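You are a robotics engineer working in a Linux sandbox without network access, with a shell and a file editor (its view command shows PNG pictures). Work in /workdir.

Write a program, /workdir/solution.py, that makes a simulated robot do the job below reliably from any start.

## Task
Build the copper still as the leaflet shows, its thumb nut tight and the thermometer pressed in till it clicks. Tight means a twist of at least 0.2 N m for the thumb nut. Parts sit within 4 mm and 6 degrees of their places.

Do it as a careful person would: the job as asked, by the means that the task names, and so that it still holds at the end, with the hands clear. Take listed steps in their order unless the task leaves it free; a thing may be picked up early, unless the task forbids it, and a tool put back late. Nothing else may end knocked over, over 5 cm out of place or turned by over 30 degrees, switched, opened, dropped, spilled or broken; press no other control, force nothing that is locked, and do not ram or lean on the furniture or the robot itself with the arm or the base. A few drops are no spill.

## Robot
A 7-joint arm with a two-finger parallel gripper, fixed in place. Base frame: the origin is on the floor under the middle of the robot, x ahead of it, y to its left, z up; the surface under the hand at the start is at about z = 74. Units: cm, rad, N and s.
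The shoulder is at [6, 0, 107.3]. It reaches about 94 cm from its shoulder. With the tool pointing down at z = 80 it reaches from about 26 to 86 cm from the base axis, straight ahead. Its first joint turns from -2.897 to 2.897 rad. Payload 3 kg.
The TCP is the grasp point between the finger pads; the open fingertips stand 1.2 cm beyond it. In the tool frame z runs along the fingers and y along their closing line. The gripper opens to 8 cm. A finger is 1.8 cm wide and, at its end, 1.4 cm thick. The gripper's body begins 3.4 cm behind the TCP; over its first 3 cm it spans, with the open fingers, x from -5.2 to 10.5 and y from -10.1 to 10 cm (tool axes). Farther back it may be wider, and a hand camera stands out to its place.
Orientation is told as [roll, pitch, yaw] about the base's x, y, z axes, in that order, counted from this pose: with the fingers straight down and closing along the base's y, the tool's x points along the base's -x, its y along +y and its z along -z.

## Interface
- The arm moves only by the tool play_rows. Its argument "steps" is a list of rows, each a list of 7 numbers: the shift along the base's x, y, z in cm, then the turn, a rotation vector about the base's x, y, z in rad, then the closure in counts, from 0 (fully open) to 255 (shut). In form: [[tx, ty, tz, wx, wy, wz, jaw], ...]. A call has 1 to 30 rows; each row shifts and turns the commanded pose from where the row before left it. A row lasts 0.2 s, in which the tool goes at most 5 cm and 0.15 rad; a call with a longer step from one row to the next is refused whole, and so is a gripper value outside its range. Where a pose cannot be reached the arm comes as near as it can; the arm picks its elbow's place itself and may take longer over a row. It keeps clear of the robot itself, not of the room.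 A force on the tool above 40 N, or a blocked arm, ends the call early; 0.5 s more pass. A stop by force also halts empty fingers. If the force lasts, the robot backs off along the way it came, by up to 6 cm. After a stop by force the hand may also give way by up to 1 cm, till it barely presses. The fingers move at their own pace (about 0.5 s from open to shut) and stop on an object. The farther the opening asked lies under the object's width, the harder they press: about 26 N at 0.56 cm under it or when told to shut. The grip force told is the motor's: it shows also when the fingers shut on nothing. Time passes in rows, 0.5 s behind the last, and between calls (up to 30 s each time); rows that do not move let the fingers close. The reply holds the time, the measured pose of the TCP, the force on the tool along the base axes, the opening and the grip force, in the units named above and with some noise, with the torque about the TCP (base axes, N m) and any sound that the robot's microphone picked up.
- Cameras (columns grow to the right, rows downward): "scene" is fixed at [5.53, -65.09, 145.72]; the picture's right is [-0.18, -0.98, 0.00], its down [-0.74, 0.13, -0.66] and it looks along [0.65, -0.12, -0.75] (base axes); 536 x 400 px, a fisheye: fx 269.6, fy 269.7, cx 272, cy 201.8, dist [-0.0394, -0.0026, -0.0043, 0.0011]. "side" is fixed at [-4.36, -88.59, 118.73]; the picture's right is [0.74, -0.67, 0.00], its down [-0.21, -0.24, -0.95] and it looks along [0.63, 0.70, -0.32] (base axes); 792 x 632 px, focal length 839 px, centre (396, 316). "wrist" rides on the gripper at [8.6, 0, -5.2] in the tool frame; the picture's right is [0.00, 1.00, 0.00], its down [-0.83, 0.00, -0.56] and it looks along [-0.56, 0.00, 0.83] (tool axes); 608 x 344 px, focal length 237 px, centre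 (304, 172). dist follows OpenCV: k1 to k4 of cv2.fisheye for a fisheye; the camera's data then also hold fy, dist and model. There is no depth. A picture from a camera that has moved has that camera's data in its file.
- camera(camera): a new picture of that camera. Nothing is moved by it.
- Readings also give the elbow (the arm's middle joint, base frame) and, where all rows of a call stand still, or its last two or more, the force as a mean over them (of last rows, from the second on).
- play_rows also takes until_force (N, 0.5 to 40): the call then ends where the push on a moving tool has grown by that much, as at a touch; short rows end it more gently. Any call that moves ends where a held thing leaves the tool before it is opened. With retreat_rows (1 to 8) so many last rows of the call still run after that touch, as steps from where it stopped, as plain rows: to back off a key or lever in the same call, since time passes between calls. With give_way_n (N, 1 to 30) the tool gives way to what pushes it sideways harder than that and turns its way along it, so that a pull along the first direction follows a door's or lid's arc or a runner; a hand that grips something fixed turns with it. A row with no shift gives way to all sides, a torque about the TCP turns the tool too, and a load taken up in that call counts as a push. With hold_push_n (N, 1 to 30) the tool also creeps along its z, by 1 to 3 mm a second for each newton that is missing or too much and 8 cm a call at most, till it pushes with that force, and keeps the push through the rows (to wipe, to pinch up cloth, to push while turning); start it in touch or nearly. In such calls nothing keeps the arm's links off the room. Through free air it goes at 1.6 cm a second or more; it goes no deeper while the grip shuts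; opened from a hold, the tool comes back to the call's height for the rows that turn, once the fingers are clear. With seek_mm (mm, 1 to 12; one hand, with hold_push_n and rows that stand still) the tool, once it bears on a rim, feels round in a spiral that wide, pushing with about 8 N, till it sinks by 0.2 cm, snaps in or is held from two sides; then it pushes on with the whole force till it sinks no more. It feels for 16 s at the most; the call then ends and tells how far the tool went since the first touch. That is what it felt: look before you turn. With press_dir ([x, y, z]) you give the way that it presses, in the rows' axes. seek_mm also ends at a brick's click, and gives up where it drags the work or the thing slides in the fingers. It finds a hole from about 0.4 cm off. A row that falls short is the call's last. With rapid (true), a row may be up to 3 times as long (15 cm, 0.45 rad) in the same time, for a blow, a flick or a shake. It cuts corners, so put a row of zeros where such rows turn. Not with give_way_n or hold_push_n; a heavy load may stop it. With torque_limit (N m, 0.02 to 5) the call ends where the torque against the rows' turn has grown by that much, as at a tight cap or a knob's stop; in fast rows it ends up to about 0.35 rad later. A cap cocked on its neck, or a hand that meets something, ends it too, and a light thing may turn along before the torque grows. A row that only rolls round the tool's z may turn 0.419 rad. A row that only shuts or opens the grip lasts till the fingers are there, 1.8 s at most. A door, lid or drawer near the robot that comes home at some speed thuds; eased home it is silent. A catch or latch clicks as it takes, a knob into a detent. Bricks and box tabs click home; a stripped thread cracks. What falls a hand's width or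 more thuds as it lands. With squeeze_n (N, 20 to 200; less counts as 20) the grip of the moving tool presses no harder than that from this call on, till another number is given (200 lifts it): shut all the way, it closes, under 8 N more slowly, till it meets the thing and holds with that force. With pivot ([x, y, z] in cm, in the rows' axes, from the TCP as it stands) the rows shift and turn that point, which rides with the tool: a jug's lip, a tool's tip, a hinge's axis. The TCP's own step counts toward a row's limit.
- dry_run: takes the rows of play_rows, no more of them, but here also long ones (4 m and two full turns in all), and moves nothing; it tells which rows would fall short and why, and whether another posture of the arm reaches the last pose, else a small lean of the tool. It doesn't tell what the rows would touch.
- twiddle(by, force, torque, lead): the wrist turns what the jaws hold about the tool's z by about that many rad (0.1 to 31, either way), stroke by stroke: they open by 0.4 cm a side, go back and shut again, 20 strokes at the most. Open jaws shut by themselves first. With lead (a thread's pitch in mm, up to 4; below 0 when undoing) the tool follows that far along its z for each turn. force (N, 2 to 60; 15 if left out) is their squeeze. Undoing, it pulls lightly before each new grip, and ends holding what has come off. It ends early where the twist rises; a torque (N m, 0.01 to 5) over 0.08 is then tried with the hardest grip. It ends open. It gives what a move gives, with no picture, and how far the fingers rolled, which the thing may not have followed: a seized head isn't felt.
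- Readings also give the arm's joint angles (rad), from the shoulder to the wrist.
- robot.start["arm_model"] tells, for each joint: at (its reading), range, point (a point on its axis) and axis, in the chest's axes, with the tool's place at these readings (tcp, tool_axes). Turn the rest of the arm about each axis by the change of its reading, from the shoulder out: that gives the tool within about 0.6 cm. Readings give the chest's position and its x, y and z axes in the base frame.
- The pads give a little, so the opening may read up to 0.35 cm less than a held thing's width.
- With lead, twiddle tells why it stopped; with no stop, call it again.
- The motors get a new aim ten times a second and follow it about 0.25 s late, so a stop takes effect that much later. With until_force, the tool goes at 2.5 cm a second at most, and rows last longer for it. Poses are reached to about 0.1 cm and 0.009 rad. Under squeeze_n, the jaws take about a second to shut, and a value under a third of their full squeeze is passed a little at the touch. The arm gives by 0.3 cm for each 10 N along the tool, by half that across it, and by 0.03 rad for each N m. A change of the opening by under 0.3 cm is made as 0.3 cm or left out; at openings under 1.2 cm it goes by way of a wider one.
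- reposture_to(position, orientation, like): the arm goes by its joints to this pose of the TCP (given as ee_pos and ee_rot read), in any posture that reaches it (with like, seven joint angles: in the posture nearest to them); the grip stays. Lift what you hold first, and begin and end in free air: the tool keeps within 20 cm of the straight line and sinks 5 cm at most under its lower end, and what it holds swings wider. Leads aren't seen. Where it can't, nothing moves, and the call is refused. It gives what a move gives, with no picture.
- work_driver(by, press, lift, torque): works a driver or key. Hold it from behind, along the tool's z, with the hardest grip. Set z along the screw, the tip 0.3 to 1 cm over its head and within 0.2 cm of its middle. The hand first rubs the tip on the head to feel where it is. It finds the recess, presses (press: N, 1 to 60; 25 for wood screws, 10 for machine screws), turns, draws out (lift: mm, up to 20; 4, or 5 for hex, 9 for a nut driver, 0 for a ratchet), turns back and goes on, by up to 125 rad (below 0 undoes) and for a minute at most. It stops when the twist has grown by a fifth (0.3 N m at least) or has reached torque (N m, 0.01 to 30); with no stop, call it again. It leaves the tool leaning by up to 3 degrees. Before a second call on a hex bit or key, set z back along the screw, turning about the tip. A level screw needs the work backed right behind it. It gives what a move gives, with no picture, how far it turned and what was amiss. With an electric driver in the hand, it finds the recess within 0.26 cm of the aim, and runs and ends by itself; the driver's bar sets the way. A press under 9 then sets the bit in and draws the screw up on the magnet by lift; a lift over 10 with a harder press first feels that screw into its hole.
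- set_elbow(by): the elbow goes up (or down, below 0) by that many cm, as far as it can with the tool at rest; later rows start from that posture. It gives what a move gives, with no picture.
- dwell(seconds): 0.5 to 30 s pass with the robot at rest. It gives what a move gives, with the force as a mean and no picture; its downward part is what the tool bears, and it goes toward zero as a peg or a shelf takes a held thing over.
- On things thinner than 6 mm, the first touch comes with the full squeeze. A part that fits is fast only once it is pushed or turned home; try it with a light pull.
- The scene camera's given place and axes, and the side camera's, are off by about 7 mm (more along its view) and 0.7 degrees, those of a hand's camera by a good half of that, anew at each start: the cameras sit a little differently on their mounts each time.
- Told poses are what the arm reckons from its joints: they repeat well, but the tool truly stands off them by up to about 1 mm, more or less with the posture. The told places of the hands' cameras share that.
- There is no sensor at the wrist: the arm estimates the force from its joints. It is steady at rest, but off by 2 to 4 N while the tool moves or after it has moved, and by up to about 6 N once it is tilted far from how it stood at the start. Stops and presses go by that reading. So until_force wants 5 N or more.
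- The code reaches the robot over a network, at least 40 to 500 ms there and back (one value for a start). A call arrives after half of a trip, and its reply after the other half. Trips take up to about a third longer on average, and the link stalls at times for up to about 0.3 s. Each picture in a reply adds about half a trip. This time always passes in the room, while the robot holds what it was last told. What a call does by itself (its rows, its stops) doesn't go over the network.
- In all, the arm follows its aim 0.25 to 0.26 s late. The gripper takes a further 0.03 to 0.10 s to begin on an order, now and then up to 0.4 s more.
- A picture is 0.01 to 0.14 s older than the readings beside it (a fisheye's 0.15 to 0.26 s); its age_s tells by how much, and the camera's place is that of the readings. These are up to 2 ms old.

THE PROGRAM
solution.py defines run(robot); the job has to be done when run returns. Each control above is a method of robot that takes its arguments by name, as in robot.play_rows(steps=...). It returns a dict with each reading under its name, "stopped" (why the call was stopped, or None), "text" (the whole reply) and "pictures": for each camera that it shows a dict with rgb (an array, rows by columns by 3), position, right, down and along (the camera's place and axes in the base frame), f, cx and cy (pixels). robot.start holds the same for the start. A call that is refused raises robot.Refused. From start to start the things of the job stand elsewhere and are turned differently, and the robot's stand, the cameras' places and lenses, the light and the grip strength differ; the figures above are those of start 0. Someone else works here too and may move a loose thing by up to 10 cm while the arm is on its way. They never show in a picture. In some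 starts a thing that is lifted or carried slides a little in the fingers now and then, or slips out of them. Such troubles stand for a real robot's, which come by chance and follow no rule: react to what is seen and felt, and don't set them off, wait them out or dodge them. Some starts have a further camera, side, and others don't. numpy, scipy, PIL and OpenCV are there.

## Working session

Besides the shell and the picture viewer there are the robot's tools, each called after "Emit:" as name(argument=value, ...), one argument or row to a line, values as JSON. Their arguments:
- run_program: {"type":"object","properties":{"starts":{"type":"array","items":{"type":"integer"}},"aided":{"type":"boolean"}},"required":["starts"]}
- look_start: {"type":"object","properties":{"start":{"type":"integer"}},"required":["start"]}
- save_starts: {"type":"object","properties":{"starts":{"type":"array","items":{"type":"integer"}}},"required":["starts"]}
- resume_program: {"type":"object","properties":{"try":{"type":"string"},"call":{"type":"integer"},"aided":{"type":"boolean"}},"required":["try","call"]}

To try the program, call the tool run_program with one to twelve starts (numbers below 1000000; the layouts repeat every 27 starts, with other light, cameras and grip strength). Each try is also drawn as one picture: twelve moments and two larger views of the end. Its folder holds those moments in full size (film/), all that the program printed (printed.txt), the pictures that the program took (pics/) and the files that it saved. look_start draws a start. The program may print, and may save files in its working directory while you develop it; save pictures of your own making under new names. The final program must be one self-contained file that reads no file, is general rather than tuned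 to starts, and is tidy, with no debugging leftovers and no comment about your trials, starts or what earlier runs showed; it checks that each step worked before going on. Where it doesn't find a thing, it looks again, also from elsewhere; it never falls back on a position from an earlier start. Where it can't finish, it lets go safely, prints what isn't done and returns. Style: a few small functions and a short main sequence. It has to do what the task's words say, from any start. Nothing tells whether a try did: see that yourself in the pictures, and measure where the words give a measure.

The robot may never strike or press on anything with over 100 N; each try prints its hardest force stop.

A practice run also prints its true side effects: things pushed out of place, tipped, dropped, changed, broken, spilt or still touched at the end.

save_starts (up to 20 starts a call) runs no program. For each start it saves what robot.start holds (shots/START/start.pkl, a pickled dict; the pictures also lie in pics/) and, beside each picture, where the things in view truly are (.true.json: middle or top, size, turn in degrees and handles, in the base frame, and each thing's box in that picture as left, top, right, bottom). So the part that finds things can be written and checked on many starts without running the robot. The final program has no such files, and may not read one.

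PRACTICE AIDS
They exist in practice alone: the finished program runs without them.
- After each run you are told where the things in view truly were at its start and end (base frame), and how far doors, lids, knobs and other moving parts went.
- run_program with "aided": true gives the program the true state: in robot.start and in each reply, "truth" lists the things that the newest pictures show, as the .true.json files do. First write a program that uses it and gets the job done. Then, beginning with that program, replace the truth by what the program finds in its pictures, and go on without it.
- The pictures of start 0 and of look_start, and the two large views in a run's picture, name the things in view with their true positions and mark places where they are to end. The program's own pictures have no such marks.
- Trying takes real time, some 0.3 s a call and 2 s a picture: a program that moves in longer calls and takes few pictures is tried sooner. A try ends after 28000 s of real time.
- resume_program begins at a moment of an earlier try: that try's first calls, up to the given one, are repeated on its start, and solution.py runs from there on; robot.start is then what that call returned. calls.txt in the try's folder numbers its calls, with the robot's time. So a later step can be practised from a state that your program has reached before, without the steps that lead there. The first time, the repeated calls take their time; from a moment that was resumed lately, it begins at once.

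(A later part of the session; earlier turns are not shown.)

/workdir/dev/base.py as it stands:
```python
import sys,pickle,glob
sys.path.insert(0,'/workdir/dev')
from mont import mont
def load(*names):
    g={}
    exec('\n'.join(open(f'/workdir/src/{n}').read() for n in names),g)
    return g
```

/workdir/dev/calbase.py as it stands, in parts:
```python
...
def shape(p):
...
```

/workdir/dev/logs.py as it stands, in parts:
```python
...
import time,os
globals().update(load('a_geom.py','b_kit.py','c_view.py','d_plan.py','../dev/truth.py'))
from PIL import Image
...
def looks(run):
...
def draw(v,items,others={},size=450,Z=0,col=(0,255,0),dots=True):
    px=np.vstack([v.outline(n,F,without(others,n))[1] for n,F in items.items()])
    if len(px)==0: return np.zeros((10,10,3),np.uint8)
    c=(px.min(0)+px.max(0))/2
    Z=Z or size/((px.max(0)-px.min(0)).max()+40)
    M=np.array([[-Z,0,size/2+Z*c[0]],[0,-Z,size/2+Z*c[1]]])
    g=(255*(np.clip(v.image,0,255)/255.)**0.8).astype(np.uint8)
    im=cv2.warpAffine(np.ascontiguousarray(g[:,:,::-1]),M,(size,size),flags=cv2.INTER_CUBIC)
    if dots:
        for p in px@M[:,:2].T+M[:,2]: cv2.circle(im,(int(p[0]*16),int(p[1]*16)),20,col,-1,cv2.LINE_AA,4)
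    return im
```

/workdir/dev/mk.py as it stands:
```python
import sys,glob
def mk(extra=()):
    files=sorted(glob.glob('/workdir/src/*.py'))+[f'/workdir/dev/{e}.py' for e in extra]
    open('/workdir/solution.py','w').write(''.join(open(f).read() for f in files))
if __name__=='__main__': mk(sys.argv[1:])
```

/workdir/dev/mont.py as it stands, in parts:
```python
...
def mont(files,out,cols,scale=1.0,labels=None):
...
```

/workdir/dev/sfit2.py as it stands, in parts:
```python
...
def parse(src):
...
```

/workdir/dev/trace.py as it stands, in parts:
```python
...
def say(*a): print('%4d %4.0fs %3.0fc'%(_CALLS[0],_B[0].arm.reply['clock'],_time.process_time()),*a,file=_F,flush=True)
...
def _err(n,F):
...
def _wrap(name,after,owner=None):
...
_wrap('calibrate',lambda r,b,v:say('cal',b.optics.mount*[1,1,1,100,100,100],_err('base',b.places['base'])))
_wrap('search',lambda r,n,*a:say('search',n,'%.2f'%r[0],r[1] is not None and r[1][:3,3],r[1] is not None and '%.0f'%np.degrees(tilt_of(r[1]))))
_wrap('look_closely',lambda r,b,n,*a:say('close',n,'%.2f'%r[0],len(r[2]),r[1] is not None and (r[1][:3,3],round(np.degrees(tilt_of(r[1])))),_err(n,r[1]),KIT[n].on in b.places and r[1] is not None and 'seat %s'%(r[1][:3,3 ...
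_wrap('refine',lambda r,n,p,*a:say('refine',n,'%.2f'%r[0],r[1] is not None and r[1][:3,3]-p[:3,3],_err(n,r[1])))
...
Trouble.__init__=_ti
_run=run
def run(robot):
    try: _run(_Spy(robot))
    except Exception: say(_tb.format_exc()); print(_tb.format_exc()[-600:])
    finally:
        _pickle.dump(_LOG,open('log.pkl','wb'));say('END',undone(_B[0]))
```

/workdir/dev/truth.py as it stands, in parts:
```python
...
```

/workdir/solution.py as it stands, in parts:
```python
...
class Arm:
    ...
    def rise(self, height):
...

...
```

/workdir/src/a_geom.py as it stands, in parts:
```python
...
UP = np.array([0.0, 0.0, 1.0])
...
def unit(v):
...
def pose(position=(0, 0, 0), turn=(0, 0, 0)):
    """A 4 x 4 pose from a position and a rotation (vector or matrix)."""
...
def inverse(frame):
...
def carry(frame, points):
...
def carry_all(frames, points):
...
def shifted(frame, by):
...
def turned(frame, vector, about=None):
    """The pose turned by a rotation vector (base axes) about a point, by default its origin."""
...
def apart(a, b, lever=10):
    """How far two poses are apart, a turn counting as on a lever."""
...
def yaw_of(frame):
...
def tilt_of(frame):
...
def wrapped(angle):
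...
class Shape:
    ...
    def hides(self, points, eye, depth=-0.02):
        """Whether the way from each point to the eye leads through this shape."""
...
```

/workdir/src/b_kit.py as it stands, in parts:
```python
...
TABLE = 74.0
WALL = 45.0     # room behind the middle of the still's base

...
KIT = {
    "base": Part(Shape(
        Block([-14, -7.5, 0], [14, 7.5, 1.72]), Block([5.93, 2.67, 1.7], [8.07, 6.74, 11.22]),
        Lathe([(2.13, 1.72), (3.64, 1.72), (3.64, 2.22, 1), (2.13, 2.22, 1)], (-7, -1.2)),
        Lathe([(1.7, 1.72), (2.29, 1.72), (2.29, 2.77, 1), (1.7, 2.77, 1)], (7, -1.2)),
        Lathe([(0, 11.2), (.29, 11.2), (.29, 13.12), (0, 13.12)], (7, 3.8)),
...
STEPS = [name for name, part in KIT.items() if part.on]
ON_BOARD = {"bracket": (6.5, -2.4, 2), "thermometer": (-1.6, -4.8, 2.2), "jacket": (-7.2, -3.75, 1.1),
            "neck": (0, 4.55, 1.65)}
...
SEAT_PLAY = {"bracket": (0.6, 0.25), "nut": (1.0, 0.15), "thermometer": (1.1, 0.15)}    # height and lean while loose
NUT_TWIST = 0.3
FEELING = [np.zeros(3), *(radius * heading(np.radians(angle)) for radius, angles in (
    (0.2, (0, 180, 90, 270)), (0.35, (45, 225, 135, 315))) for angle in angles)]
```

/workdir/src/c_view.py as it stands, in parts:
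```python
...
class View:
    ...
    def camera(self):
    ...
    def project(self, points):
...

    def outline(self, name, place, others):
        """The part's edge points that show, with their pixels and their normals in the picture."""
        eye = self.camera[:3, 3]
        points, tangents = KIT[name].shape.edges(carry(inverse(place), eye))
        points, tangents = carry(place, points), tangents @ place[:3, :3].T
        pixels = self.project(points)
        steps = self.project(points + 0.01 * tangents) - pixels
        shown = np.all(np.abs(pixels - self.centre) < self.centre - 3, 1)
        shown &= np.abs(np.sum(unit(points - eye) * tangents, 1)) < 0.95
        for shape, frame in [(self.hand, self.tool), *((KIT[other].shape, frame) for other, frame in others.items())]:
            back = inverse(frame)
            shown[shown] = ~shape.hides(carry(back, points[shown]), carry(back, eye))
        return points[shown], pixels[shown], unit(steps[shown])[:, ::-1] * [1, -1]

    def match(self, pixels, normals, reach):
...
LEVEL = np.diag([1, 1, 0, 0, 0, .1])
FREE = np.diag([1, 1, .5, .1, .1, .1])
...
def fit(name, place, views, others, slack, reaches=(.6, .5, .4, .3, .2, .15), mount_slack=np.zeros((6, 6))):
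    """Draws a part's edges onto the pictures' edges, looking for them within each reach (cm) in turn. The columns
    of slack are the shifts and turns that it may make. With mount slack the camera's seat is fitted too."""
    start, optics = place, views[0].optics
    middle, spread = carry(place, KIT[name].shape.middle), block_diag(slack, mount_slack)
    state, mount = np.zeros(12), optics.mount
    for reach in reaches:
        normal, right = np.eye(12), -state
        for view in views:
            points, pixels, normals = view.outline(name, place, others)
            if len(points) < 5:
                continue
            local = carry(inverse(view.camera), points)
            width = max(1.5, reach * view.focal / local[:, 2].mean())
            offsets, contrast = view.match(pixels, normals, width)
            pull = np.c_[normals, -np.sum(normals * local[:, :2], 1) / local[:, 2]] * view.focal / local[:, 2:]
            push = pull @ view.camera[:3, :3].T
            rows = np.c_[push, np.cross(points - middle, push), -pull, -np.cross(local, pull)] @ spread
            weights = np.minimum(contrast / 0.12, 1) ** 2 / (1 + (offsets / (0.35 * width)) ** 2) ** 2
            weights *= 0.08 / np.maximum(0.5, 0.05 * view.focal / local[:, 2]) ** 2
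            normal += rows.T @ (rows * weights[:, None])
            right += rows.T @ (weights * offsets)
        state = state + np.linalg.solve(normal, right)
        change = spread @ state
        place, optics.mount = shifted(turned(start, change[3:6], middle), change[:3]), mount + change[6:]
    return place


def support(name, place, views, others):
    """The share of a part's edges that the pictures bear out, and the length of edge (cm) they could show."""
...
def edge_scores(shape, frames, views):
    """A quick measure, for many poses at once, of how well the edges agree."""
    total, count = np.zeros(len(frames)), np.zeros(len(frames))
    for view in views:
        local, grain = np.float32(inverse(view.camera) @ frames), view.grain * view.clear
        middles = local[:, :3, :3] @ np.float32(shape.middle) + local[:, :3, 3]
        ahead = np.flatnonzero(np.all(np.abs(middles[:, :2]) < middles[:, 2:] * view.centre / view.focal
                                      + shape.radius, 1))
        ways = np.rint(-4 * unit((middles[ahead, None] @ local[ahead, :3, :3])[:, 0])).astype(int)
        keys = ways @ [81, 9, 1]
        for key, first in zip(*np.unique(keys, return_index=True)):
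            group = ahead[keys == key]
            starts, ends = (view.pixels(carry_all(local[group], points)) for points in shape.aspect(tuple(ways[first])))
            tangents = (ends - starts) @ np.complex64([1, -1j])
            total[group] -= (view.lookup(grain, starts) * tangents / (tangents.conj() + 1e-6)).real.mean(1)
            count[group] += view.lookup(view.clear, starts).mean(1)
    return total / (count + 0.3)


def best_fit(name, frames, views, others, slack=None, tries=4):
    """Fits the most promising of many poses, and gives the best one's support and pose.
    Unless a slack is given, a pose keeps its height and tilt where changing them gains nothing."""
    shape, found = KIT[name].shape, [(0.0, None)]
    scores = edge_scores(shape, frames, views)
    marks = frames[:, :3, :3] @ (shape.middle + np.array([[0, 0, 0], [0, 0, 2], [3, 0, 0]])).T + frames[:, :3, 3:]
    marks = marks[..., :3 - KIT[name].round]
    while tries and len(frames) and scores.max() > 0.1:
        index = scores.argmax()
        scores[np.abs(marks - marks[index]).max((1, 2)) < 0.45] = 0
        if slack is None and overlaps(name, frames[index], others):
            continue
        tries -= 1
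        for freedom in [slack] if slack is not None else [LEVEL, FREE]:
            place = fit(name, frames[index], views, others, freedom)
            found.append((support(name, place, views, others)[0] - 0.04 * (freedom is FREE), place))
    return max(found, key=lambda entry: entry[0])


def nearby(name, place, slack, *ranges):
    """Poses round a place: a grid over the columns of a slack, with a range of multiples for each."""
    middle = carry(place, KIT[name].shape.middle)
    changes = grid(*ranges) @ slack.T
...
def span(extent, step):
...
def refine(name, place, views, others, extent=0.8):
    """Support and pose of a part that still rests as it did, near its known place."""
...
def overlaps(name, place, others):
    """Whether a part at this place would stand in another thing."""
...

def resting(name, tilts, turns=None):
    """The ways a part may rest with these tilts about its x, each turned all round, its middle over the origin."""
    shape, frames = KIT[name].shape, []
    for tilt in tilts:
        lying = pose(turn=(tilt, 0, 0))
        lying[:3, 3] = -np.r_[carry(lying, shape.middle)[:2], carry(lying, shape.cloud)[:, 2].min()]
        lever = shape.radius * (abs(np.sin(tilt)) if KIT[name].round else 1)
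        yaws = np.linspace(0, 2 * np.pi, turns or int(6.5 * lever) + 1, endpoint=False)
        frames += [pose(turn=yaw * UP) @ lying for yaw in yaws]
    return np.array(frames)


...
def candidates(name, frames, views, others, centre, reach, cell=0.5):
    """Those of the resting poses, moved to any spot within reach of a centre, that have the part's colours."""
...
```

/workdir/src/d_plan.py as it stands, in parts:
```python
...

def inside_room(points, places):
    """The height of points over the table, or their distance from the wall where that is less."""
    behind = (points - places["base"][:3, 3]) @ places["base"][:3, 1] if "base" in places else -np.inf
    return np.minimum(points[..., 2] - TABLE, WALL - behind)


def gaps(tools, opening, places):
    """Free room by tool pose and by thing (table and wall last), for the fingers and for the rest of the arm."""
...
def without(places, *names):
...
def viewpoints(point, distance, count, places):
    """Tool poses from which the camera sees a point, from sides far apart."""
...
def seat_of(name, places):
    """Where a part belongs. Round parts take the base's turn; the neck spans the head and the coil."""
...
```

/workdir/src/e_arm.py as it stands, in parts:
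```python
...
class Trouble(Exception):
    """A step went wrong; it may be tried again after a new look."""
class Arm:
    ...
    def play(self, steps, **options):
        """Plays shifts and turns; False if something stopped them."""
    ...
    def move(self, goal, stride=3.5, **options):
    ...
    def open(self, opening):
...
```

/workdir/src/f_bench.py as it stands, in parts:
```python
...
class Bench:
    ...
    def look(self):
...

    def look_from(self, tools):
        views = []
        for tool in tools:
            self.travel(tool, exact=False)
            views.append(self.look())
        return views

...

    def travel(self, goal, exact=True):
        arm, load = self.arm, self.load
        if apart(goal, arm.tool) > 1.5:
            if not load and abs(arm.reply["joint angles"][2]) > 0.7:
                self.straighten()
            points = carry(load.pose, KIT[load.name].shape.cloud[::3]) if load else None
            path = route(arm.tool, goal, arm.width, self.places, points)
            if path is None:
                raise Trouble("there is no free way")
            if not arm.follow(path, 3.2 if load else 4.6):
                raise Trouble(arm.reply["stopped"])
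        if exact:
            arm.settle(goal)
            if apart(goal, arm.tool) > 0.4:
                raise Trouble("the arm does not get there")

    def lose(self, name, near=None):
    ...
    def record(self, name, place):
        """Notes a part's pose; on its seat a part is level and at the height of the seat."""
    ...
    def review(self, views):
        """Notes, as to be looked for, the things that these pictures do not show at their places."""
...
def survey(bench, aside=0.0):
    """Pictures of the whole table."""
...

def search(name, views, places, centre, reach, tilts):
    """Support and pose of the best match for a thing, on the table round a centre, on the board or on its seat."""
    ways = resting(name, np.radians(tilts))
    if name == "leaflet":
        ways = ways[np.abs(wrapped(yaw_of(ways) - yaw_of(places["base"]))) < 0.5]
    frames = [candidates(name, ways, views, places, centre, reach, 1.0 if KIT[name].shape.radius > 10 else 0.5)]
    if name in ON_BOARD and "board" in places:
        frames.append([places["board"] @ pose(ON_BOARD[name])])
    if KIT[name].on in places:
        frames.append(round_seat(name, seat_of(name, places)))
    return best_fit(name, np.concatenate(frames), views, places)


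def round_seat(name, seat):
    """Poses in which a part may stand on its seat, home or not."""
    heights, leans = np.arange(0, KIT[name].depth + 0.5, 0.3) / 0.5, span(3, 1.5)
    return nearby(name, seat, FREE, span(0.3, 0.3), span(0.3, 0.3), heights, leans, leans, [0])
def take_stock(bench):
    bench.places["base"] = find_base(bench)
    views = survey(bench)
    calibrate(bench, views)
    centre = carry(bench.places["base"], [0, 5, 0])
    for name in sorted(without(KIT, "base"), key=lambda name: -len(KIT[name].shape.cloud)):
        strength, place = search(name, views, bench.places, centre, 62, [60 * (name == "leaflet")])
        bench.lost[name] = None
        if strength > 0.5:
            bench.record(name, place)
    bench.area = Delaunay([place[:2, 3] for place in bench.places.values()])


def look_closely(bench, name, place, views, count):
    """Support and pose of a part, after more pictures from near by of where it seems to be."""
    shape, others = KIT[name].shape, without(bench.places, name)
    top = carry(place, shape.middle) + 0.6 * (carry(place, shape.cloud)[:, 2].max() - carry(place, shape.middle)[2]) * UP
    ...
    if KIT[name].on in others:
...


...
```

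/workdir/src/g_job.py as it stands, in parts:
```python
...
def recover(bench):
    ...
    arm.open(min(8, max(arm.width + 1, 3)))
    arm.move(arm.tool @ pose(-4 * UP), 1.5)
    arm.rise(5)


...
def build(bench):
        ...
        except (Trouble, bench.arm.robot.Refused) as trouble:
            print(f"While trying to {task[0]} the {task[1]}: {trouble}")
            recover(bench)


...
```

Emit:
resume_program(
  try="017_start13",
  call=1143,
  aided=true,
)

```text
start 13: the program ran to its end; ended at 2242 s after 60 calls; force stops 0; side effects: none; picture: runs/019_start13/film.png
truly, at the start (base frame, cm): spirit burner middle [59.7, 23.3, 75.7], turned 130.0 degrees; stove ring middle [71.8, 7.2, 76.5], turned -75.0 degrees; boiler pot middle [63.0, 33.5, 77.7], turned -85.0 degrees; seal ring middle [35.8, 28.6, 74.7], turned 8.0 degrees; herb column middle [35.2, 19.4, 77.0], turned -169.0 degrees; lavender basket middle [50.5, 49.6, 77.1], turned -60.0 degrees; onion head middle [66.1, 47.0, 77.9], turned 121.0 degrees; receiver bottle middle [39.2, -13.6, 77.9], turned 107.0 degrees; cooler bracket middle [56.4, -30.3, 76.4], turned -98.0 degrees; cooler jacket middle [43.1, -34.7, 79.9], turned 176.0 degrees; cooling coil middle [42.4, -22.3, 80.6], turned -65.0 degrees; swan neck middle [79.9, -10.4, 76.7], turned 52.0 degrees; thumb nut middle [69.1, -41.7, 74.8], turned 166.0 degrees; thermometer middle [55.2, -22.0, 77.7], turned -98.0 degrees; still base middle [51.5, 5.0, 80.6], turned -90.0 degrees; parts board middle [59.7, -24.2, 75.7], turned -98.0 degrees
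truly, at the end (base frame, cm): spirit burner middle [50.3, 12.1, 77.5], turned 41.0 degrees; stove ring middle [50.3, 12.2, 78.3], turned -89.0 degrees; boiler pot middle [50.3, 12.3, 83.9], turned -101.0 degrees; seal ring middle [50.2, 12.3, 87.6], turned -55.0 degrees; herb column middle [50.2, 12.4, 90.1], turned -170.0 degrees; onion head middle [50.3, 12.4, 95.8], turned 90.0 degrees; receiver bottle middle [50.3, -2.0, 79.7], turned -163.0 degrees; cooler bracket middle [53.1, -1.9, 85.7], turned -90.0 degrees; cooler jacket middle [50.2, -1.9, 89.8], turned -169.0 degrees; cooling coil middle [50.2, -1.9, 93.2], turned -37.0 degrees; swan neck middle [79.9, -10.4, 76.7], turned 52.0 degrees; thumb nut middle [55.4, -2.0, 86.9], turned 142.0 degrees; thermometer middle [55.2, -22.0, 77.7], turned -98.0 degrees; still base middle [51.6, 5.0, 80.6], turned -90.0 degrees; parts board middle [59.7, -24.2, 75.7], turned -98.0 degrees
soft [ 50.13  -1.9  100.5 ] 3.16 [0.3, -0.3, -3.3] ([50.3, -1.6, 94.7], 2, -36.0)
spin [ 50.11  -1.87 100.49] 3.16 [1.7, 0.5, -2.5] ([50.2, -1.6, 94.7], 2, -36.0)
  in [50.17 -1.95 98.98] 3.16 [0.7, 0.6, 4.5] ([50.3, -1.6, 93.2], 1, -36.0)
push [ 50.13  -1.93 100.38] 3.16 [1.6, 0.5, -2.7] ([50.3, -1.6, 94.6], 1, -36.0)
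  in [50.14 -1.9  99.01] 3.16 [0.0, -0.1, 3.5] ([50.1, -1.6, 93.2], 2, -1.0)
twist [ 50.16  -1.92 100.41] 3.16 [-0.1, 0.8, -3.4] ([50.3, -1.6, 94.6], 1, -36.0)
  in [50.16 -1.93 98.98] 3.16 [0.0, -0.8, -0.2] ([50.5, -1.7, 93.2], 1, -70.0)
twist- [ 50.07  -1.9  100.41] 3.16 [0.9, 0.6, -2.7] ([50.2, -1.6, 94.6], 1, -36.0)
  in [50.1  -1.9  99.06] 3.16 [0.3, 0.3, -0.2] ([50.2, -1.9, 93.2], 0, -37.0)
pitch [ 50.15  -1.91 100.48] 3.16 [-0.2, 1.8, -0.8] ([50.2, -1.9, 93.2], 0, -37.0)
```

```bash
cd /workdir && cat > dev/x4.py <<'EOF'

np.set_printoptions(precision=2,suppress=True,linewidth=220)
def run(robot):
    A=Arm(robot);A.jaw=int(255*(1-A.width/8))
    def truth():
        r=robot.camera(camera='wrist'); return [t for t in r['truth'] if 'coil' in t['name']][0]
    low=shifted(A.tool,-7.9*UP)
    A.move(low,0.3,until_force=8)
    def stuck(g):
        A.move(shifted(g,1.0*UP),0.5);A.play([np.zeros(6)]);s=truth()['centre'][2]>93.7
        A.move(g,0.5);return s
    def free(g):
        for a in (.1,.2,.3,.45,-.45):
            A.move(g@pose(turn=[0,a,0]),swing=0.05);A.move(g,swing=0.1)
            if not stuck(g): return a
    print('first',free(low))
    def cycle(tag,yaw=0,pitch=0,dz=0,sq=200):
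        g=turned(shifted(low,dz*UP),yaw*UP)@pose(turn=[0,pitch,0])
        A.move(g,0.5);A.jaw=255;A.play([np.zeros(6)],squeeze_n=sq);w=A.width
        A.move(shifted(g,3*UP),1.0);A.move(g,0.5);A.open(3.2)
        s=stuck(g);print(tag,yaw,pitch,dz,sq,'w',w,'yaw',truth()['yaw'],'STUCK %s'%free(g) if s else '-')
    cycle('same');cycle('same');cycle('soft',sq=20);cycle('soft',sq=20)
    for p in (.14,.28,-.28,.42): cycle('pitch',pitch=p)
    for dz in (-.3,.4,.8): cycle('dz',dz=dz)
    for y in np.arange(.07,.8,.07): cycle('yaw',yaw=round(y,2))
EOF
python dev/mk.py truth x4
```

```text
(no output)
```

Emit:
resume_program(
  try="017_start13",
  call=1143,
  aided=true,
)

```text
start 13: the program ran to its end; ended at 2454 s after 269 calls; force stops 2, the hardest at 46 N; side effects: none; picture: runs/020_start13/film.png
truly, at the start (base frame, cm): spirit burner middle [59.7, 23.3, 75.7], turned 130.0 degrees; stove ring middle [71.8, 7.2, 76.5], turned -75.0 degrees; boiler pot middle [63.0, 33.5, 77.7], turned -85.0 degrees; seal ring middle [35.8, 28.6, 74.7], turned 8.0 degrees; herb column middle [35.2, 19.4, 77.0], turned -169.0 degrees; lavender basket middle [50.5, 49.6, 77.1], turned -60.0 degrees; onion head middle [66.1, 47.0, 77.9], turned 121.0 degrees; receiver bottle middle [39.2, -13.6, 77.9], turned 107.0 degrees; cooler bracket middle [56.4, -30.3, 76.4], turned -98.0 degrees; cooler jacket middle [43.1, -34.7, 79.9], turned 176.0 degrees; cooling coil middle [42.4, -22.3, 80.6], turned -65.0 degrees; swan neck middle [79.9, -10.4, 76.7], turned 52.0 degrees; thumb nut middle [69.1, -41.7, 74.8], turned 166.0 degrees; thermometer middle [55.2, -22.0, 77.7], turned -98.0 degrees; still base middle [51.5, 5.0, 80.6], turned -90.0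 degrees; parts board middle [59.7, -24.2, 75.7], turned -98.0 degrees
truly, at the end (base frame, cm): spirit burner middle [49.6, 11.5, 77.5], turned 36.0 degrees; stove ring middle [49.7, 11.6, 78.3], turned -94.0 degrees; boiler pot middle [49.7, 11.7, 83.9], turned -106.0 degrees; seal ring middle [49.6, 11.8, 87.6], turned -60.0 degrees; herb column middle [49.6, 11.9, 90.1], turned -175.0 degrees; onion head middle [49.7, 11.9, 95.8], turned 85.0 degrees; receiver bottle middle [48.5, -2.5, 79.7], turned -168.0 degrees; cooler bracket middle [51.3, -2.7, 85.7], turned -95.0 degrees; cooler jacket middle [48.6, -2.6, 89.8], turned -171.0 degrees; cooling coil middle [48.6, -2.5, 93.2], turned -45.0 degrees; swan neck middle [79.9, -10.4, 76.7], turned 52.0 degrees; thumb nut middle [53.5, -2.9, 86.9], turned 137.0 degrees; thermometer middle [55.2, -22.0, 77.7], turned -98.0 degrees; still base middle [50.3, 4.4, 80.6], turned -95.0 degrees; parts board middle [59.7, -24.2, 75.7], turned -98.0 degrees
first 0.3
same 0 0 0 200 w 2.18 yaw -38.0 -
same 0 0 0 200 w 2.18 yaw -38.0 -
soft 0 0 0 20 w 2.16 yaw -38.0 -
soft 0 0 0 20 w 2.18 yaw -39.0 -
pitch 0 0.14 0 200 w 2.16 yaw -39.0 -
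pitch 0 0.28 0 200 w 2.16 yaw -39.0 -
pitch 0 -0.28 0 200 w 2.18 yaw -39.0 -
pitch 0 0.42 0 200 w 2.16 yaw -39.0 -
dz 0 0 -0.3 200 w 2.16 yaw -40.0 -
dz 0 0 0.4 200 w 2.13 yaw -40.0 -
dz 0 0 0.8 200 w 2.13 yaw -41.0 -
yaw 0.07 0 0 200 w 2.13 yaw -41.0 -
yaw 0.14 0 0 200 w 2.16 yaw -41.0 -
yaw 0.21 0 0 200 w 2.16 yaw -41.0 -
yaw 0.28 0 0 200 w 2.18 yaw -43.0 -
yaw 0.35 0 0 200 w 2.21 yaw -43.0 -
yaw 0.42 0 0 200 w 2.18 yaw -43.0 -
yaw 0.49 0 0 200 w 2.16 yaw -44.0 -
yaw 0.56 0 0 200 w 2.13 yaw -43.0 -
yaw 0.63 0 0 200 w 2.13 yaw -42.0 -
yaw 0.7 0 0 200 w 2.1 yaw -42.0 STUCK -0.45
yaw 0.77 0 0 200 w 0.0 yaw -45.0 -
```

```bash
cd /workdir && cat > dev/ed.py <<'EOF'
def sub(fn,a,b):
    fn='/workdir/'+fn;s=open(fn).read(); assert s.count(a)==1,(fn,a,s.count(a)); open(fn,'w').write(s.replace(a,b))
def fun(fn,name,new):
    """replace a top-level function"""
    import re
    fn='/workdir/'+fn;s=open(fn).read();i=s.index('def '+name+'(');m=re.search(r'\n\n\n',s[i:]);j=i+m.start() if m else len(s)-1
    open(fn,'w').write(s[:i]+new.strip('\n')+s[j:])
EOF
python - <<'EOF'
import sys;sys.path.insert(0,'/workdir/dev')
from ed import *
sub('src/b_kit.py','''WALL = 45.0     # room behind the middle of the still's base''','''WALLS = (63.5, 45.0)    # room to the left of and behind the middle of the still's base''')
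fun('src/d_plan.py','inside_room','''
def inside_room(points, places):
    """The height of points over the table, or their distance from a wall where that is less."""
    local = carry(inverse(places["base"]), points) if "base" in places else 0 * points
    return np.minimum(points[..., 2] - TABLE, np.minimum(WALLS[0] + local[..., 0], WALLS[1] - local[..., 1]))
''')
sub('src/c_view.py','''def resting(name''','''@cache
def steady_tilts(name):
    """The tilts about its x at which a part stays on a level surface."""
    cloud, tilts = KIT[name].shape.cloud, np.radians(np.arange(0, 360, 2))
    heights = ((cloud.mean(0) - cloud)[:, 1:] @ [np.sin(tilts), np.cos(tilts)]).max(0)
    steady = (heights == ndimage.minimum_filter1d(heights, 7, mode="wrap")) | (tilts == 0)
    return tilts[steady & ((tilts < 3.15) | (not KIT[name].round))]


def resting(name''')
EOF
python - <<'EOF'
import sys;sys.path.insert(0,'/workdir/dev')
from logs import *
for n in STEPS: print(n,np.degrees(steady_tilts(n)),KIT[n].shape.cloud.mean(0))
EOF
cat runs/020_start13/calls.txt | tail -3
```

```text
burner [  0.  90. 140.] [0.02 0.02 1.4 ]
stove [  0.  90. 180.] [-0.04 -0.04  2.6 ]
pot [  0.  66. 118. 180.] [-0.01 -0.01  3.55]
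seal [  0. 180.] [-0.01 -0.01  0.84]
column [  0.  86. 180.] [0.04 0.04 3.26]
basket [  0.  90. 114. 180.] [0.   0.   2.04]
head [  0.  56.  78. 118. 180.] [-0.01 -0.01  3.22]
bottle [  0.  90. 180.] [0.02 0.02 3.55]
bracket [  0.  90. 180. 358.] [0.05 0.08 0.39]
nut [  0.  90. 180.] [0.03 0.03 0.9 ]
jacket [  0.  88. 180.] [-0.04 -0.04  6.51]
coil [  0.  90. 180.] [-0.02 -0.02  5.66]
neck [  0.   4.  94. 182. 266.] [-0.62  0.04  3.26]
thermometer [  0.  54.  92. 180.] [0.01 0.01 2.15]
1410 2452.2 s camera
1411 2453.3 s play_rows
1412 2453.5 s camera
```

```bash
cd /workdir && python - <<'EOF'
import sys;sys.path.insert(0,'/workdir/dev')
from ed import *
sub('src/c_view.py','''    steady = (heights == ndimage.minimum_filter1d(heights, 7, mode="wrap")) | (tilts == 0)
    return tilts[steady & ((tilts < 3.15) | (not KIT[name].round))]''','''    steady = heights == ndimage.minimum_filter1d(heights, 7, mode="wrap")
    return [0, *tilts[steady & (tilts > 0.2) & (tilts < (3.15 if KIT[name].round else 6))]]''')
fun('src/f_bench.py','search','''
def search(name, views, places, centre, reach, tilts):
    """Support and pose of the best match for a thing: in its holder, on its seat, or on the table round a centre.
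    Of matches that are about as good, the more likely is taken."""
    ways = resting(name, tilts if name != "leaflet" else [LEAFLET_SLOPE])
    if name == "leaflet":
        ways = ways[np.abs(wrapped(yaw_of(ways) - yaw_of(places["base"]))) < 0.5]
    frames = candidates(name, ways, views, places, centre, reach, 1.0 if KIT[name].shape.radius > 10 else 0.5)
    groups = [(0.06, frames[tilt_of(frames) < 0.1]), (0, frames[tilt_of(frames) >= 0.1])]
    if name in ON_BOARD and "board" in places:
        groups.append((0.25, (places["board"] @ pose(ON_BOARD[name]))[None]))
    if KIT[name].on in places:
        groups.append((0.06, round_seat(name, seat_of(name, places))))
    found = [(favour, *best_fit(name, group, views, places)) for favour, group in groups if len(group)]
    return max(found, key=lambda entry: entry[1] + entry[0] * (entry[1] > 0.55), default=(0, 0, None))[1:]
''')
sub('src/b_kit.py','NUT_TWIST = 0.3\n','NUT_TWIST = 0.3\nLEAFLET_SLOPE = np.radians(60)\n')
sub('src/f_bench.py','''62, [60 * (name == "leaflet")])''','''62, [0])''')
fun('src/f_bench.py','look_closely','''
def close_views(bench, name, place, count):
    """Pictures from near by of where a thing seems to be."""
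    shape = KIT[name].shape
    point = carry(place, shape.middle)
    point[2] += 0.6 * (carry(place, shape.cloud)[:, 2].max() - point[2])
    places = {**bench.places, name: place}
    return bench.look_from(viewpoints(point, 9 + shape.radius, count, places), places)


def about(name, place, views, others):
    """Support and pose of a thing that is at about this place, or on its seat."""
    frames = [nearby(name, place, FREE, *[span(0.6, 0.3)] * 3, *[span(1.5, 1.5)] * 3)]
    if KIT[name].on in others:
        frames.append(round_seat(name, seat_of(name, others)))
    return best_fit(name, np.concatenate(frames), views, others)
''')
fun('src/f_bench.py','locate','''
def sightings(bench, name):
    """Likely poses of a lost thing: where it was last, then from a look round there and from looks over the table."""
    last, tilts = bench.lost[name], steady_tilts(name) if KIT[name].on else [0]
    if name in bench.places:
        yield last
        if name != "base":
            bench.lose(name)
    for aside in ([None] if last is not None else []) + [0.15, -0.2]:
        if aside is None:
            centre, reach = last[:3, 3] * [1, 1, 0] + (TABLE + 3) * UP, 24
            views = bench.look_from(viewpoints(centre, 24, 3, bench.places))
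        else:
            centre, reach, views = carry(bench.places["base"], [0, 5, 0]), 62, survey(bench, aside)
        bench.review(views)
        strength, place = search(name, views, without(bench.places, name), centre, reach, tilts)
        if strength > 0.35:
            yield place
        if aside and KIT[name].on:
            tilts = np.radians(np.arange(0, 181 if KIT[name].round else 360, 15))


def locate(bench, name):
    """Finds a lost thing, and makes sure of it from near by."""
    for rough in sightings(bench, name):
        views, others = close_views(bench, name, rough, 3), without(bench.places, name)
        centre, tilts = carry(rough, KIT[name].shape.middle), steady_tilts(name) if KIT[name].on else [0]
        found = [search(name, views, others, centre, 4, tilts), about(name, rough, views, others)]
        strength, place = found[int(found[1][0] > found[0][0] + 0.06)]
        if strength > (0.57 if KIT[name].on else 0.45):
            return bench.record(name, place)
    raise Trouble(f"the {name} was not found")
''')
sub('src/f_bench.py','''    def look_from(self, tools):
        views = []
        for tool in tools:
            self.travel(tool, exact=False)
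''','''    def look_from(self, tools, places=None):
        views = []
        for tool in tools:
            self.travel(tool, places, exact=False)
''')
sub('src/f_bench.py','def travel(self, goal, exact=True):','def travel(self, goal, places=None, exact=True):')
sub('src/f_bench.py','arm.width, self.places, points)','arm.width, places or self.places, points)')
fun('src/g_job.py','let_go','''
def clings(bench, load, view):
    """Whether the picture shows a part that was let go hanging on a finger, rather than at its place."""
    name, others, slack = load.name, without(bench.places, load.name), FREE / 3
    shifts = [pose([0, side * (view.opening - load.width) / 2, 0]) for side in (1, -1)]
    guesses = [bench.places[name], *(view.tool @ shift @ load.pose for shift in shifts)]
    stays, *hangs = (support(name, fit(name, guess, [view], others, slack), [view], others)[0] for guess in guesses)
    return max(hangs) > max(0.55, stays + 0.1)


def let_go(bench):
    """Opens the hand, backs off, and looks at how the part stands. One that clings to a pad is rocked loose."""
    arm, load, tool = bench.arm, bench.load, bench.arm.tool
    others = dict(bench.places)
    bench.places[load.name], bench.load = tool @ load.pose, None
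    for rock in (0, 0.45, -0.45, 0.3, -0.3):
        rocked = tool @ pose(turn=(0, rock, 0))
        arm.open(load.width + 1)
        if rock and gaps(rocked[None], arm.width, others).min() > 0.2:
            arm.move(rocked, swing=0.05, until_force=8)
            arm.move(tool, swing=0.05)
        arm.move(tool @ pose(-3 * UP), 0.75)
        view = bench.look()
        if not clings(bench, load, view):
            break
        arm.open(0)
        arm.move(tool, 0.2, until_force=6)
    arm.move(tool @ pose(-8 * UP), 1.5)
    inspect(bench, load.name, [view])
''')
fun('src/g_job.py','inspect','''
def inspect(bench, name, views=()):
    views = [*views, *close_views(bench, name, bench.places[name], 2)]
    strength, place = about(name, bench.places[name], views, without(bench.places, name))
    if strength > 0.45:
        bench.record(name, place)
    else:
        bench.lose(name)
    bench.review(views)
''')
s=open('dev/trace.py').read()
i=s.index("_wrap('look_closely'");j=s.index('\n',i)
s=s[:i]+"""_wrap('about',lambda r,n,p,v,o:say('about',n,'%.2f'%r[0],len(v),r[1] is not None and r[1][:3,3],_err(n,r[1]),KIT[n].on in o and r[1] is not None and 'seat %s'%(r[1][:3,3]-seat_of(n,o)[:3,3])))
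_wrap('clings',lambda r,b,l,v:r and say('CLINGS',l.name))"""+s[j:]
s=s.replace("""r[1] is not None and '%.0f'%np.degrees(tilt_of(r[1]))))""","""r[1] is not None and '%.0f'%np.degrees(tilt_of(r[1])),_CALLS[0]>46 and _err(n,r[1])))""")
open('dev/trace.py','w').write(s)
s=open('dev/logs.py').read()
s=s.replace("'d_plan.py',","'d_plan.py','e_arm.py','f_bench.py','g_job.py',")
open('dev/logs.py','w').write(s)
EOF
cat > /tmp/a.py <<'EOF'
import sys;sys.path.insert(0,'/workdir/dev')
from logs import *
L=looks('017_start13')
# groups of three close looks / three wide looks of the burner
g=[]
for i,l in enumerate(L):
    if l['call']>900: break
    if l['by']==['look_closely','locate'] and L[i-1]['by']!=l['by']:
        V=[view(k) for k in L[i:i+3]];n=[n for n in l['places'] if n not in L[i-1]['places']]
        if not n: continue
        n=n[0];rough=l['places'][n];O=without(l['places'],n);t=V[-1].l['truth'][n];t0=time.time()
        a=search(n,V,O,carry(rough,KIT[n].shape.middle),4,steady_tilts(n));b=about(n,rough,V,O)
        f=lambda r:'%.2f %s %.0f'%(r[0],carry(r[1],KIT[n].shape.middle)-t['centre'],np.degrees(tilt_of(r[1])))
        print(l['call'],n,t['tilt'],'| search',f(a),'| about',f(b),'%.1fs'%(time.time()-t0))
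    if l['by'][0]=='locate' and L[i-1]['by']!=l['by']:
        V=[view(k) for k in L[i:i+3]];n=[n for n in STEPS if n not in l['places']][0];t=[v.l['truth'][n] for v in V if n in v.l['truth']][-1];t0=time.time()
        a=search(n,V,l['places'],np.array(t['centre'])+[5,5,0],24,steady_tilts(n))
        print(l['call'],'  wide',n,t['tilt'],'%.2f'%a[0],carry(a[1],KIT[n].shape.middle)-t['centre'],'%.0f'%np.degrees(tilt_of(a[1])),'%.1fs'%(time.time()-t0))
EOF
export OMP_NUM_THREADS=1 OPENBLAS_NUM_THREADS=1; python /tmp/a.py
```

```text
60   wide burner 0 0.71 [-0.07  0.03  0.16] 0 2.5s
71 burner 0 | search 0.78 [-0.08  0.02  0.16] 0 | about 0.56 [ 0.59  0.08 -1.05] 149 3.4s
102 burner 0 | search 0.78 [-0.07  0.02  0.16] 0 | about 0.56 [ 0.16  0.52 -0.98] 132 3.2s
134 burner 0 | search 0.79 [-0.08  0.01  0.16] 0 | about 0.51 [ 0.66  0.16 -1.05] 146 3.1s
149   wide burner 0 0.70 [-0.11  0.05  0.16] 0 2.4s
160 burner 0 | search 0.79 [-0.08  0.01  0.16] 0 | about 0.59 [ 0.22 -0.5  -0.79] 121 3.2s
222   wide burner 0 0.78 [-0.13  0.04  0.16] 0 2.2s
233 burner 0 | search 0.79 [-0.11  0.02  0.16] 0 | about 0.52 [-0.61 -0.24 -0.82] 130 3.1s
262 burner 0 | search 0.79 [-0.1   0.02  0.16] 0 | about 0.53 [ 0.14  0.37 -0.67] 131 3.5s
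293 burner 0 | search 0.81 [-0.1   0.01  0.16] 0 | about 0.55 [-0.43  0.49 -0.8 ] 122 3.4s
308   wide burner 0 0.79 [-0.12  0.06  0.16] 0 2.6s
319 burner 0 | search 0.82 [-0.1   0.02  0.16] 0 | about 0.81 [-0.2   0.02 -1.2 ] 172 3.5s
351   wide burner 0 0.76 [-0.11  0.03  0.16] 0 2.7s
362 burner 0 | search 0.80 [-0.09 -0.    0.16] 0 | about 0.53 [ 0.07 -0.01 -0.41] 135 3.3s
391 burner 0 | search 0.79 [-0.07  0.    0.16] 0 | about 0.61 [-0.18  0.56 -0.79] 120 3.1s
446   wide burner 0 0.79 [-0.12  0.03  0.16] 0 2.6s
457 burner 0 | search 0.80 [-0.11 -0.01  0.16] 0 | about 0.77 [-0.12  0.02  0.21] 0 3.7s
784   wide head 0 0.85 [-0.07  0.16  0.01] 0 3.5s
795 head 0 | search 0.86 [-0.08  0.13  0.01] 0 | about 0.86 [-0.08  0.13  0.01] 0 4.1s
```

```bash
cd /workdir && python - <<'EOF'
import sys;sys.path.insert(0,'/workdir/dev')
from ed import *
sub('src/g_job.py','''    arm.move(arm.tool @ pose(-4 * UP), 1.5)
    arm.rise(5)
''','''    if arm.tool[2, 3] < TABLE + 32:
        arm.move(arm.tool @ pose(-4 * UP), 1.5)
        arm.rise(4)
''')
sub('src/g_job.py','''            print(f"While trying to {task[0]} the {task[1]}: {trouble}")''','''            print(f"While trying to {task[0]} the {task[1]}: {str(trouble).split(';')[0]}")''')
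s=open('dev/trace.py').read()
s=s.replace("_run=run\n","_run=run\n_print=print\ndef print(*a,**k):\n    if 'file' in k or not str(a[0]).startswith('While'): _print(*a,**k)\n")
open('dev/trace.py','w').write(s)
EOF
python dev/mk.py truth trace; python -c "import ast;ast.parse(open('/workdir/solution.py').read())"
```

```text
(no output)
```

Emit:
run_program(
  starts=[1,2,3,5,10,11,17,18,21,22,23,4],
  aided=true,
)

```text
start 1: the simulator could not run this start; take another

start 2: the simulator could not run this start; take another

start 3: the simulator could not run this start; take another

start 5: the simulator could not run this start; take another

start 10: the simulator could not run this start; take another

start 11: the simulator could not run this start; take another

start 17: the simulator could not run this start; take another

start 18: the simulator could not run this start; take another

start 21: the simulator could not run this start; take another

start 22: the simulator could not run this start; take another

start 23: the simulator could not run this start; take another

start 4: the simulator could not run this start; take another
```

```bash
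cd /workdir; ls runs | tail -15; ls runs/021* 2>/dev/null | head -20; tail -3 runs/021_start1/trace.txt 2>/dev/null
```

```text
018_start13
019_start13
020_start13
021_start1
021_start10
021_start11
021_start17
021_start18
021_start2
021_start21
021_start22
021_start23
021_start3
021_start4
021_start5
runs/021_start1:
pics
printed.txt
solution.py
trace.txt

runs/021_start10:
pics
printed.txt
solution.py
trace.txt

runs/021_start11:
pics
printed.txt
solution.py
trace.txt

runs/021_start17:
pics
  45   71s  37c search column 0.86 [71.08 35.42 74.02] 0 False
  45   71s  45c search coil 0.82 [79.36 -2.91 74.01] 0 False
  45   71s  49c search head 0.85 [84.6  38.5  74.01] 0 False
```

```bash
cd /workdir && for d in runs/021*; do echo $d $(wc -l < $d/trace.txt) $(tail -1 $d/trace.txt | cut -c1-100) $(stat -c %y $d/trace.txt | cut -c12-19); cat $d/printed.txt | tail -2; done; free -m; nproc; ps aux --sort=-rss | head -5 | cut -c1-200
```

```text
runs/021_start1 10 45 71s 49c search head 0.85 [84.6 38.5 74.01] 0 False 22:42:13
runs/021_start10 11 43 76s 45c search head 0.85 [68.27 23.45 74.01] 0 False 22:42:25
runs/021_start11 10 41 63s 49c search head 0.85 [ 43.48 -61.8 74.01] 0 False 22:41:27
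runs/021_start17 11 43 66s 45c search head 0.88 [62.68 12.65 74.01] 0 False 22:42:28
runs/021_start18 10 41 65s 52c search head 0.80 [83.56 18.51 74.01] 0 False 22:42:04
runs/021_start2 10 53 82s 46c search head 0.91 [41.08 25.26 74.01] 0 err [-0.02 -0.04 0.01] tilt 0/0 22:42:07
runs/021_start21 10 41 73s 45c search head 0.89 [77.32 -9.46 74.01] 0 False 22:42:28
runs/021_start22 10 41 79s 76c search head 0.88 [67.55 44.49 74.01] 0 False 22:50:51
runs/021_start23 10 41 65s 45c search head 0.85 [63.84 34.25 74.01] 0 False 22:42:30
runs/021_start3 11 43 79s 45c search head 0.88 [60.17 25.98 74.01] 0 False 22:42:36
runs/021_start4 10 45 70s 46c search head 0.87 [56.2 43.93 74.01] 0 False 22:42:12
runs/021_start5 10 41 64s 76c search head 0.89 [75.73 -1.08 74.01] 0 False 22:50:55
               total        used        free      shared  buff/cache   available
Mem:            3984         332        3706          13         139        3652
Swap:              0           0           0
2
USER       PID %CPU %MEM    VSZ   RSS TTY      STAT START   TIME COMMAND
root         1  0.2  0.3  65744 13500 ?        S<Ll 16:41   1:05 /process_api --firecracker-init --addr 0.0.0.0:2024 --max-ws-buffer-size 32768 --block-local-connections --log-vsock-port 5002 --contro
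agent     8227  0.0  0.1   7112  4228 ?        R    22:51   0:00 ps aux --sort=-rss
agent      452  0.0  0.0   6120  3616 ?        Ss   16:41   0:00 bash /dev/fd/3
```

```bash
cd /workdir && cat > /tmp/a.py <<'EOF'
import sys,resource,tracemalloc;sys.path.insert(0,'/workdir/dev')
from logs import *
import logs
rss=lambda:resource.getrusage(0).ru_maxrss//1024
print('import',rss())
L=looks(sys.argv[1]);M=L[-1]['mount'];V=[]
for l in L:
    if l['by'][0]=='survey' and l['call']<50: l['mount']=M;V.append(view(l))
P={'base':L[-1]['places']['base']};print('views',rss())
G=search.__globals__;c0=G['candidates']
def cand(*a,**k):
    t=time.time();r=c0(*a,**k);print('   cand',len(r),'%.1fs'%(time.time()-t),end=' ');return r
G['candidates']=cand
tracemalloc.start()
for name in sorted(without(KIT, "base"), key=lambda name: -len(KIT[name].shape.cloud)):
    t=time.time();tracemalloc.reset_peak();s,p=search(name,V,P,carry(P['base'],[0,5,0]),62,[0]);P[name]=p
    print(name,'%.2f'%s,p[:3,3],'%.1fs'%(time.time()-t),rss(),tracemalloc.get_traced_memory()[1]>>20)
EOF
export OMP_NUM_THREADS=1 OPENBLAS_NUM_THREADS=1; python /tmp/a.py 017_start4
```

```text
import 95
views 118
   cand 642 0.2s board 0.56 [ 75.38 -25.77  74.1 ] 9.8s 149 27
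   cand 20461 0.1s leaflet 0.76 [83.51 42.9  73.77] 4.5s 167 44
   cand 96 0.2s pot 0.93 [73.   14.62 74.01] 5.6s 167 39
   cand 151 0.2s jacket 0.94 [ 47.21 -22.73  74.02] 3.7s 167 37
   cand 2387 0.1s stove 0.84 [63.61 30.46 74.02] 11.2s 167 37
   cand 392 0.2s column 0.86 [77.16 31.71 74.02] 3.5s 167 37
   cand 525 0.2s coil 0.79 [ 53.81 -37.83  74.01] 13.6s 167 36
   cand 361 0.2s head 0.88 [56.17 43.91 74.01] 9.0s 167 38
   cand 626014 0.2s bracket 0.73 [ 72.   -31.89  76.26] 16.8s 523 355
   cand 13417 0.2s neck 0.86 [77.58 -4.99 74.05] 26.4s 523 40
   cand 1044 0.2s bottle 0.89 [ 54.34 -21.83  74.  ] 9.3s 523 38
   cand 20411 0.1s basket 0.89 [67.75 49.31 74.01] 8.6s 523 31
   cand 18154 0.1s seal 0.93 [40.91 10.86 74.02] 7.3s 523 37
   cand 52 0.1s burner 0.75 [36.03 20.31 74.  ] 8.4s 523 37
   cand 21112 0.2s thermometer 0.91 [ 68.99 -31.46  73.99] 4.3s 523 37
   cand 176 0.1s nut 0.93 [ 62.16 -30.75  74.01] 4.0s 523 37
```

```bash
cd /workdir && python - <<'EOF'
import sys;sys.path.insert(0,'/workdir/dev')
from ed import *
sub('src/c_view.py','''    def outline(self, name, place, others):
        """The part's edge points that show, with their pixels and their normals in the picture."""
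        eye = self.camera[:3, 3]
        points, tangents = KIT[name].shape.edges(carry(inverse(place), eye))
        points, tangents = carry(place, points), tangents @ place[:3, :3].T
        pixels = self.project(points)
        steps = self.project(points + 0.01 * tangents) - pixels
        shown = np.all(np.abs(pixels - self.centre) < self.centre - 3, 1)
        shown &= np.abs(np.sum(unit(points - eye) * tangents, 1)) < 0.95
        for shape, frame in [(self.hand, self.tool), *((KIT[other].shape, frame) for other, frame in others.items())]:
            back = inverse(frame)
            shown[shown] = ~shape.hides(carry(back, points[shown]), carry(back, eye))
        return points[shown], pixels[shown], unit(steps[shown])[:, ::-1] * [1, -1]
''','''    def covers(self, points, margin):
        """Whether points lie in the field of view, widened by a margin (cm)."""
        local = carry(inverse(self.camera), points)
        return np.all(np.abs(local[..., :2]) < local[..., 2:] * (self.centre - 3) / self.focal + margin, -1)

    def edges(self, name, place, others):
        """Points and tangents, in its own axes, of the part's edges that nothing hides."""
        shape, eye = KIT[name].shape, self.camera[:3, 3]
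        if not self.covers(carry(place, shape.middle), 1.7 * shape.radius):
            return np.zeros((2, 0, 3))
        edges = np.array(shape.edges(carry(inverse(place), eye)))
        points, tangents = carry(place, edges[0]), edges[1] @ place[:3, :3].T
        shown = self.covers(points, 0) & (np.abs(np.sum(unit(points - eye) * tangents, 1)) < 0.95)
        for shape, frame in [(self.hand, self.tool), *((KIT[other].shape, frame) for other, frame in others.items())]:
            back = inverse(frame)
            shown[shown] = ~shape.hides(carry(back, points[shown]), carry(back, eye))
        return edges[:, shown]

    def outline(self, edges, place):
        """The points of a part's edges at this place, with their pixels and their normals in the picture."""
        points, ends = carry(place, [edges[0], edges[0] + 0.01 * edges[1]])
        pixels = self.project(points)
        return points, pixels, unit(self.project(ends) - pixels)[:, ::-1] * [1, -1]
''')
sub('src/c_view.py','''    state, mount = np.zeros(12), optics.mount
    for reach in reaches:
        normal, right = np.eye(12), -state
        for view in views:
            points, pixels, normals = view.outline(name, place, others)
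''','''    state, mount, drawn = np.zeros(12), optics.mount, None
    for reach in reaches:
        if drawn is None or apart(place, drawn, 4) > 0.4:
            drawn, shown = place, [view.edges(name, place, others) for view in views]
        normal, right = np.eye(12), -state
        for view, edges in zip(views, shown):
            points, pixels, normals = view.outline(edges, place)
''')
sub('src/c_view.py','''        points, pixels, normals = view.outline(name, place, others)
        if len(points):''','''        points, pixels, normals = view.outline(view.edges(name, place, others), place)
        if len(points):''')
sub('src/c_view.py','''        middles = local[:, :3, :3] @ np.float32(shape.middle) + local[:, :3, 3]
        ahead = np.flatnonzero(np.all(np.abs(middles[:, :2]) < middles[:, 2:] * view.centre / view.focal
                                      + shape.radius, 1))
''','''        middles = local[:, :3, :3] @ np.float32(shape.middle) + local[:, :3, 3]
        ahead = np.flatnonzero(view.covers(carry(view.camera, middles), shape.radius))
''')
fun('src/c_view.py','best_fit','''
def best_fit(name, frames, views, others, slack=None, tries=4):
    """Fits the most promising of many poses, and gives the best one's support and pose.
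    Unless a slack is given, a pose keeps its height and tilt where changing them gains nothing."""
    shape, best, enough = KIT[name].shape, (0.0, None), 0.1
    scores = np.concatenate([edge_scores(shape, block, views) for block in np.array_split(frames, len(frames) // 9000 + 1)])
    order = np.argsort(-scores)[:3000]
    frames, scores = frames[order], scores[order]
    marks = carry_all(frames, shape.middle + np.array([[0, 0, 0], [0, 0, 2], [3, 0, 0]])[:3 - KIT[name].round])
    while tries and scores.max(initial=0) > enough:
        index, score = scores.argmax(), scores.max()
        scores[np.abs(marks - marks[index]).max((1, 2)) < 0.45] = 0
        if slack is None and overlaps(name, frames[index], others):
            continue
        tries -= 1
        for freedom in [slack] if slack is not None else [LEVEL, FREE]:
            place = fit(name, frames[index], views, others, freedom)
            strength = support(name, place, views, others)[0] - 0.04 * (freedom is FREE)
            if strength > best[0]:
                best, enough = (strength, place), 0.9 * score if strength > 0.72 else enough
    return best
''')
sub('src/f_bench.py','''    ways = resting(name, tilts if name != "leaflet" else [LEAFLET_SLOPE])
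''','''    if name in ON_BOARD and "board" in places:
        strength, place = refine(name, places["board"] @ pose(ON_BOARD[name]), views, places, 1.0)
        if strength > 0.62:
            return strength, place
    ways = resting(name, tilts if name != "leaflet" else [LEAFLET_SLOPE])
''')
sub('src/f_bench.py','''    if name in ON_BOARD and "board" in places:
        groups.append((0.25, (places["board"] @ pose(ON_BOARD[name]))[None]))
''','')
sub('src/f_bench.py','1.0 if KIT[name].shape.radius > 10 else 0.5)','0.5 + 0.5 * (KIT[name].shape.radius > 10)\n                        + 0.25 * (reach > 30 and not KIT[name].round))')
s=open('dev/logs.py').read()
s=s.replace("v.outline(n,F,without(others,n))[1]","v.outline(v.edges(n,F,without(others,n)),F)[1]")
open('dev/logs.py','w').write(s)
EOF
sed -i 's/^tracemalloc.start()//; s/tracemalloc.reset_peak();//; s/,tracemalloc.get_traced_memory()\[1\]>>20//' /tmp/a.py
cat >> /tmp/a.py <<'EOF'
ims=[draw(v,{'board':P['board']},P,size=400) for v in V if len(v.edges('board',P['board'],{})[0])>100]
mont(ims,'/tmp/m.png',3)
EOF
export OMP_NUM_THREADS=1 OPENBLAS_NUM_THREADS=1; python /tmp/a.py 017_start4
```

```text
import 95
views 117
   cand 375 0.1s board 0.42 [ 74.24 -25.    74.33] 2.1s 149
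   cand 13042 0.1s leaflet 0.76 [83.4  42.35 73.91] 1.1s 149
   cand 96 0.2s pot 0.93 [73.   14.62 74.01] 1.2s 157
   cand 151 0.2s jacket 0.93 [ 47.21 -22.73  74.02] 0.8s 157
   cand 2387 0.1s stove 0.84 [63.61 30.46 74.02] 2.1s 157
   cand 392 0.2s column 0.86 [77.16 31.71 74.02] 0.7s 157
   cand 525 0.2s coil 0.79 [ 53.81 -37.83  74.01] 2.0s 157
   cand 361 0.2s head 0.88 [56.1  43.86 74.01] 1.0s 157
bracket 0.84 [ 71.65 -31.82  76.33] 0.1s 157
   cand 6155 0.1s neck 0.85 [77.55 -5.01 74.05] 3.0s 157
   cand 1055 0.2s bottle 0.89 [ 54.34 -21.83  74.  ] 1.1s 157
   cand 20401 0.1s basket 0.89 [67.75 49.31 74.01] 1.3s 157
   cand 18073 0.2s seal 0.93 [40.91 10.86 74.02] 1.5s 157
   cand 52 0.2s burner 0.75 [36.03 20.31 74.  ] 0.9s 157
thermometer 0.83 [ 70.39 -23.48  76.53] 0.0s 157
   cand 176 0.1s nut 0.93 [ 62.17 -30.77  74.01] 0.5s 157
```

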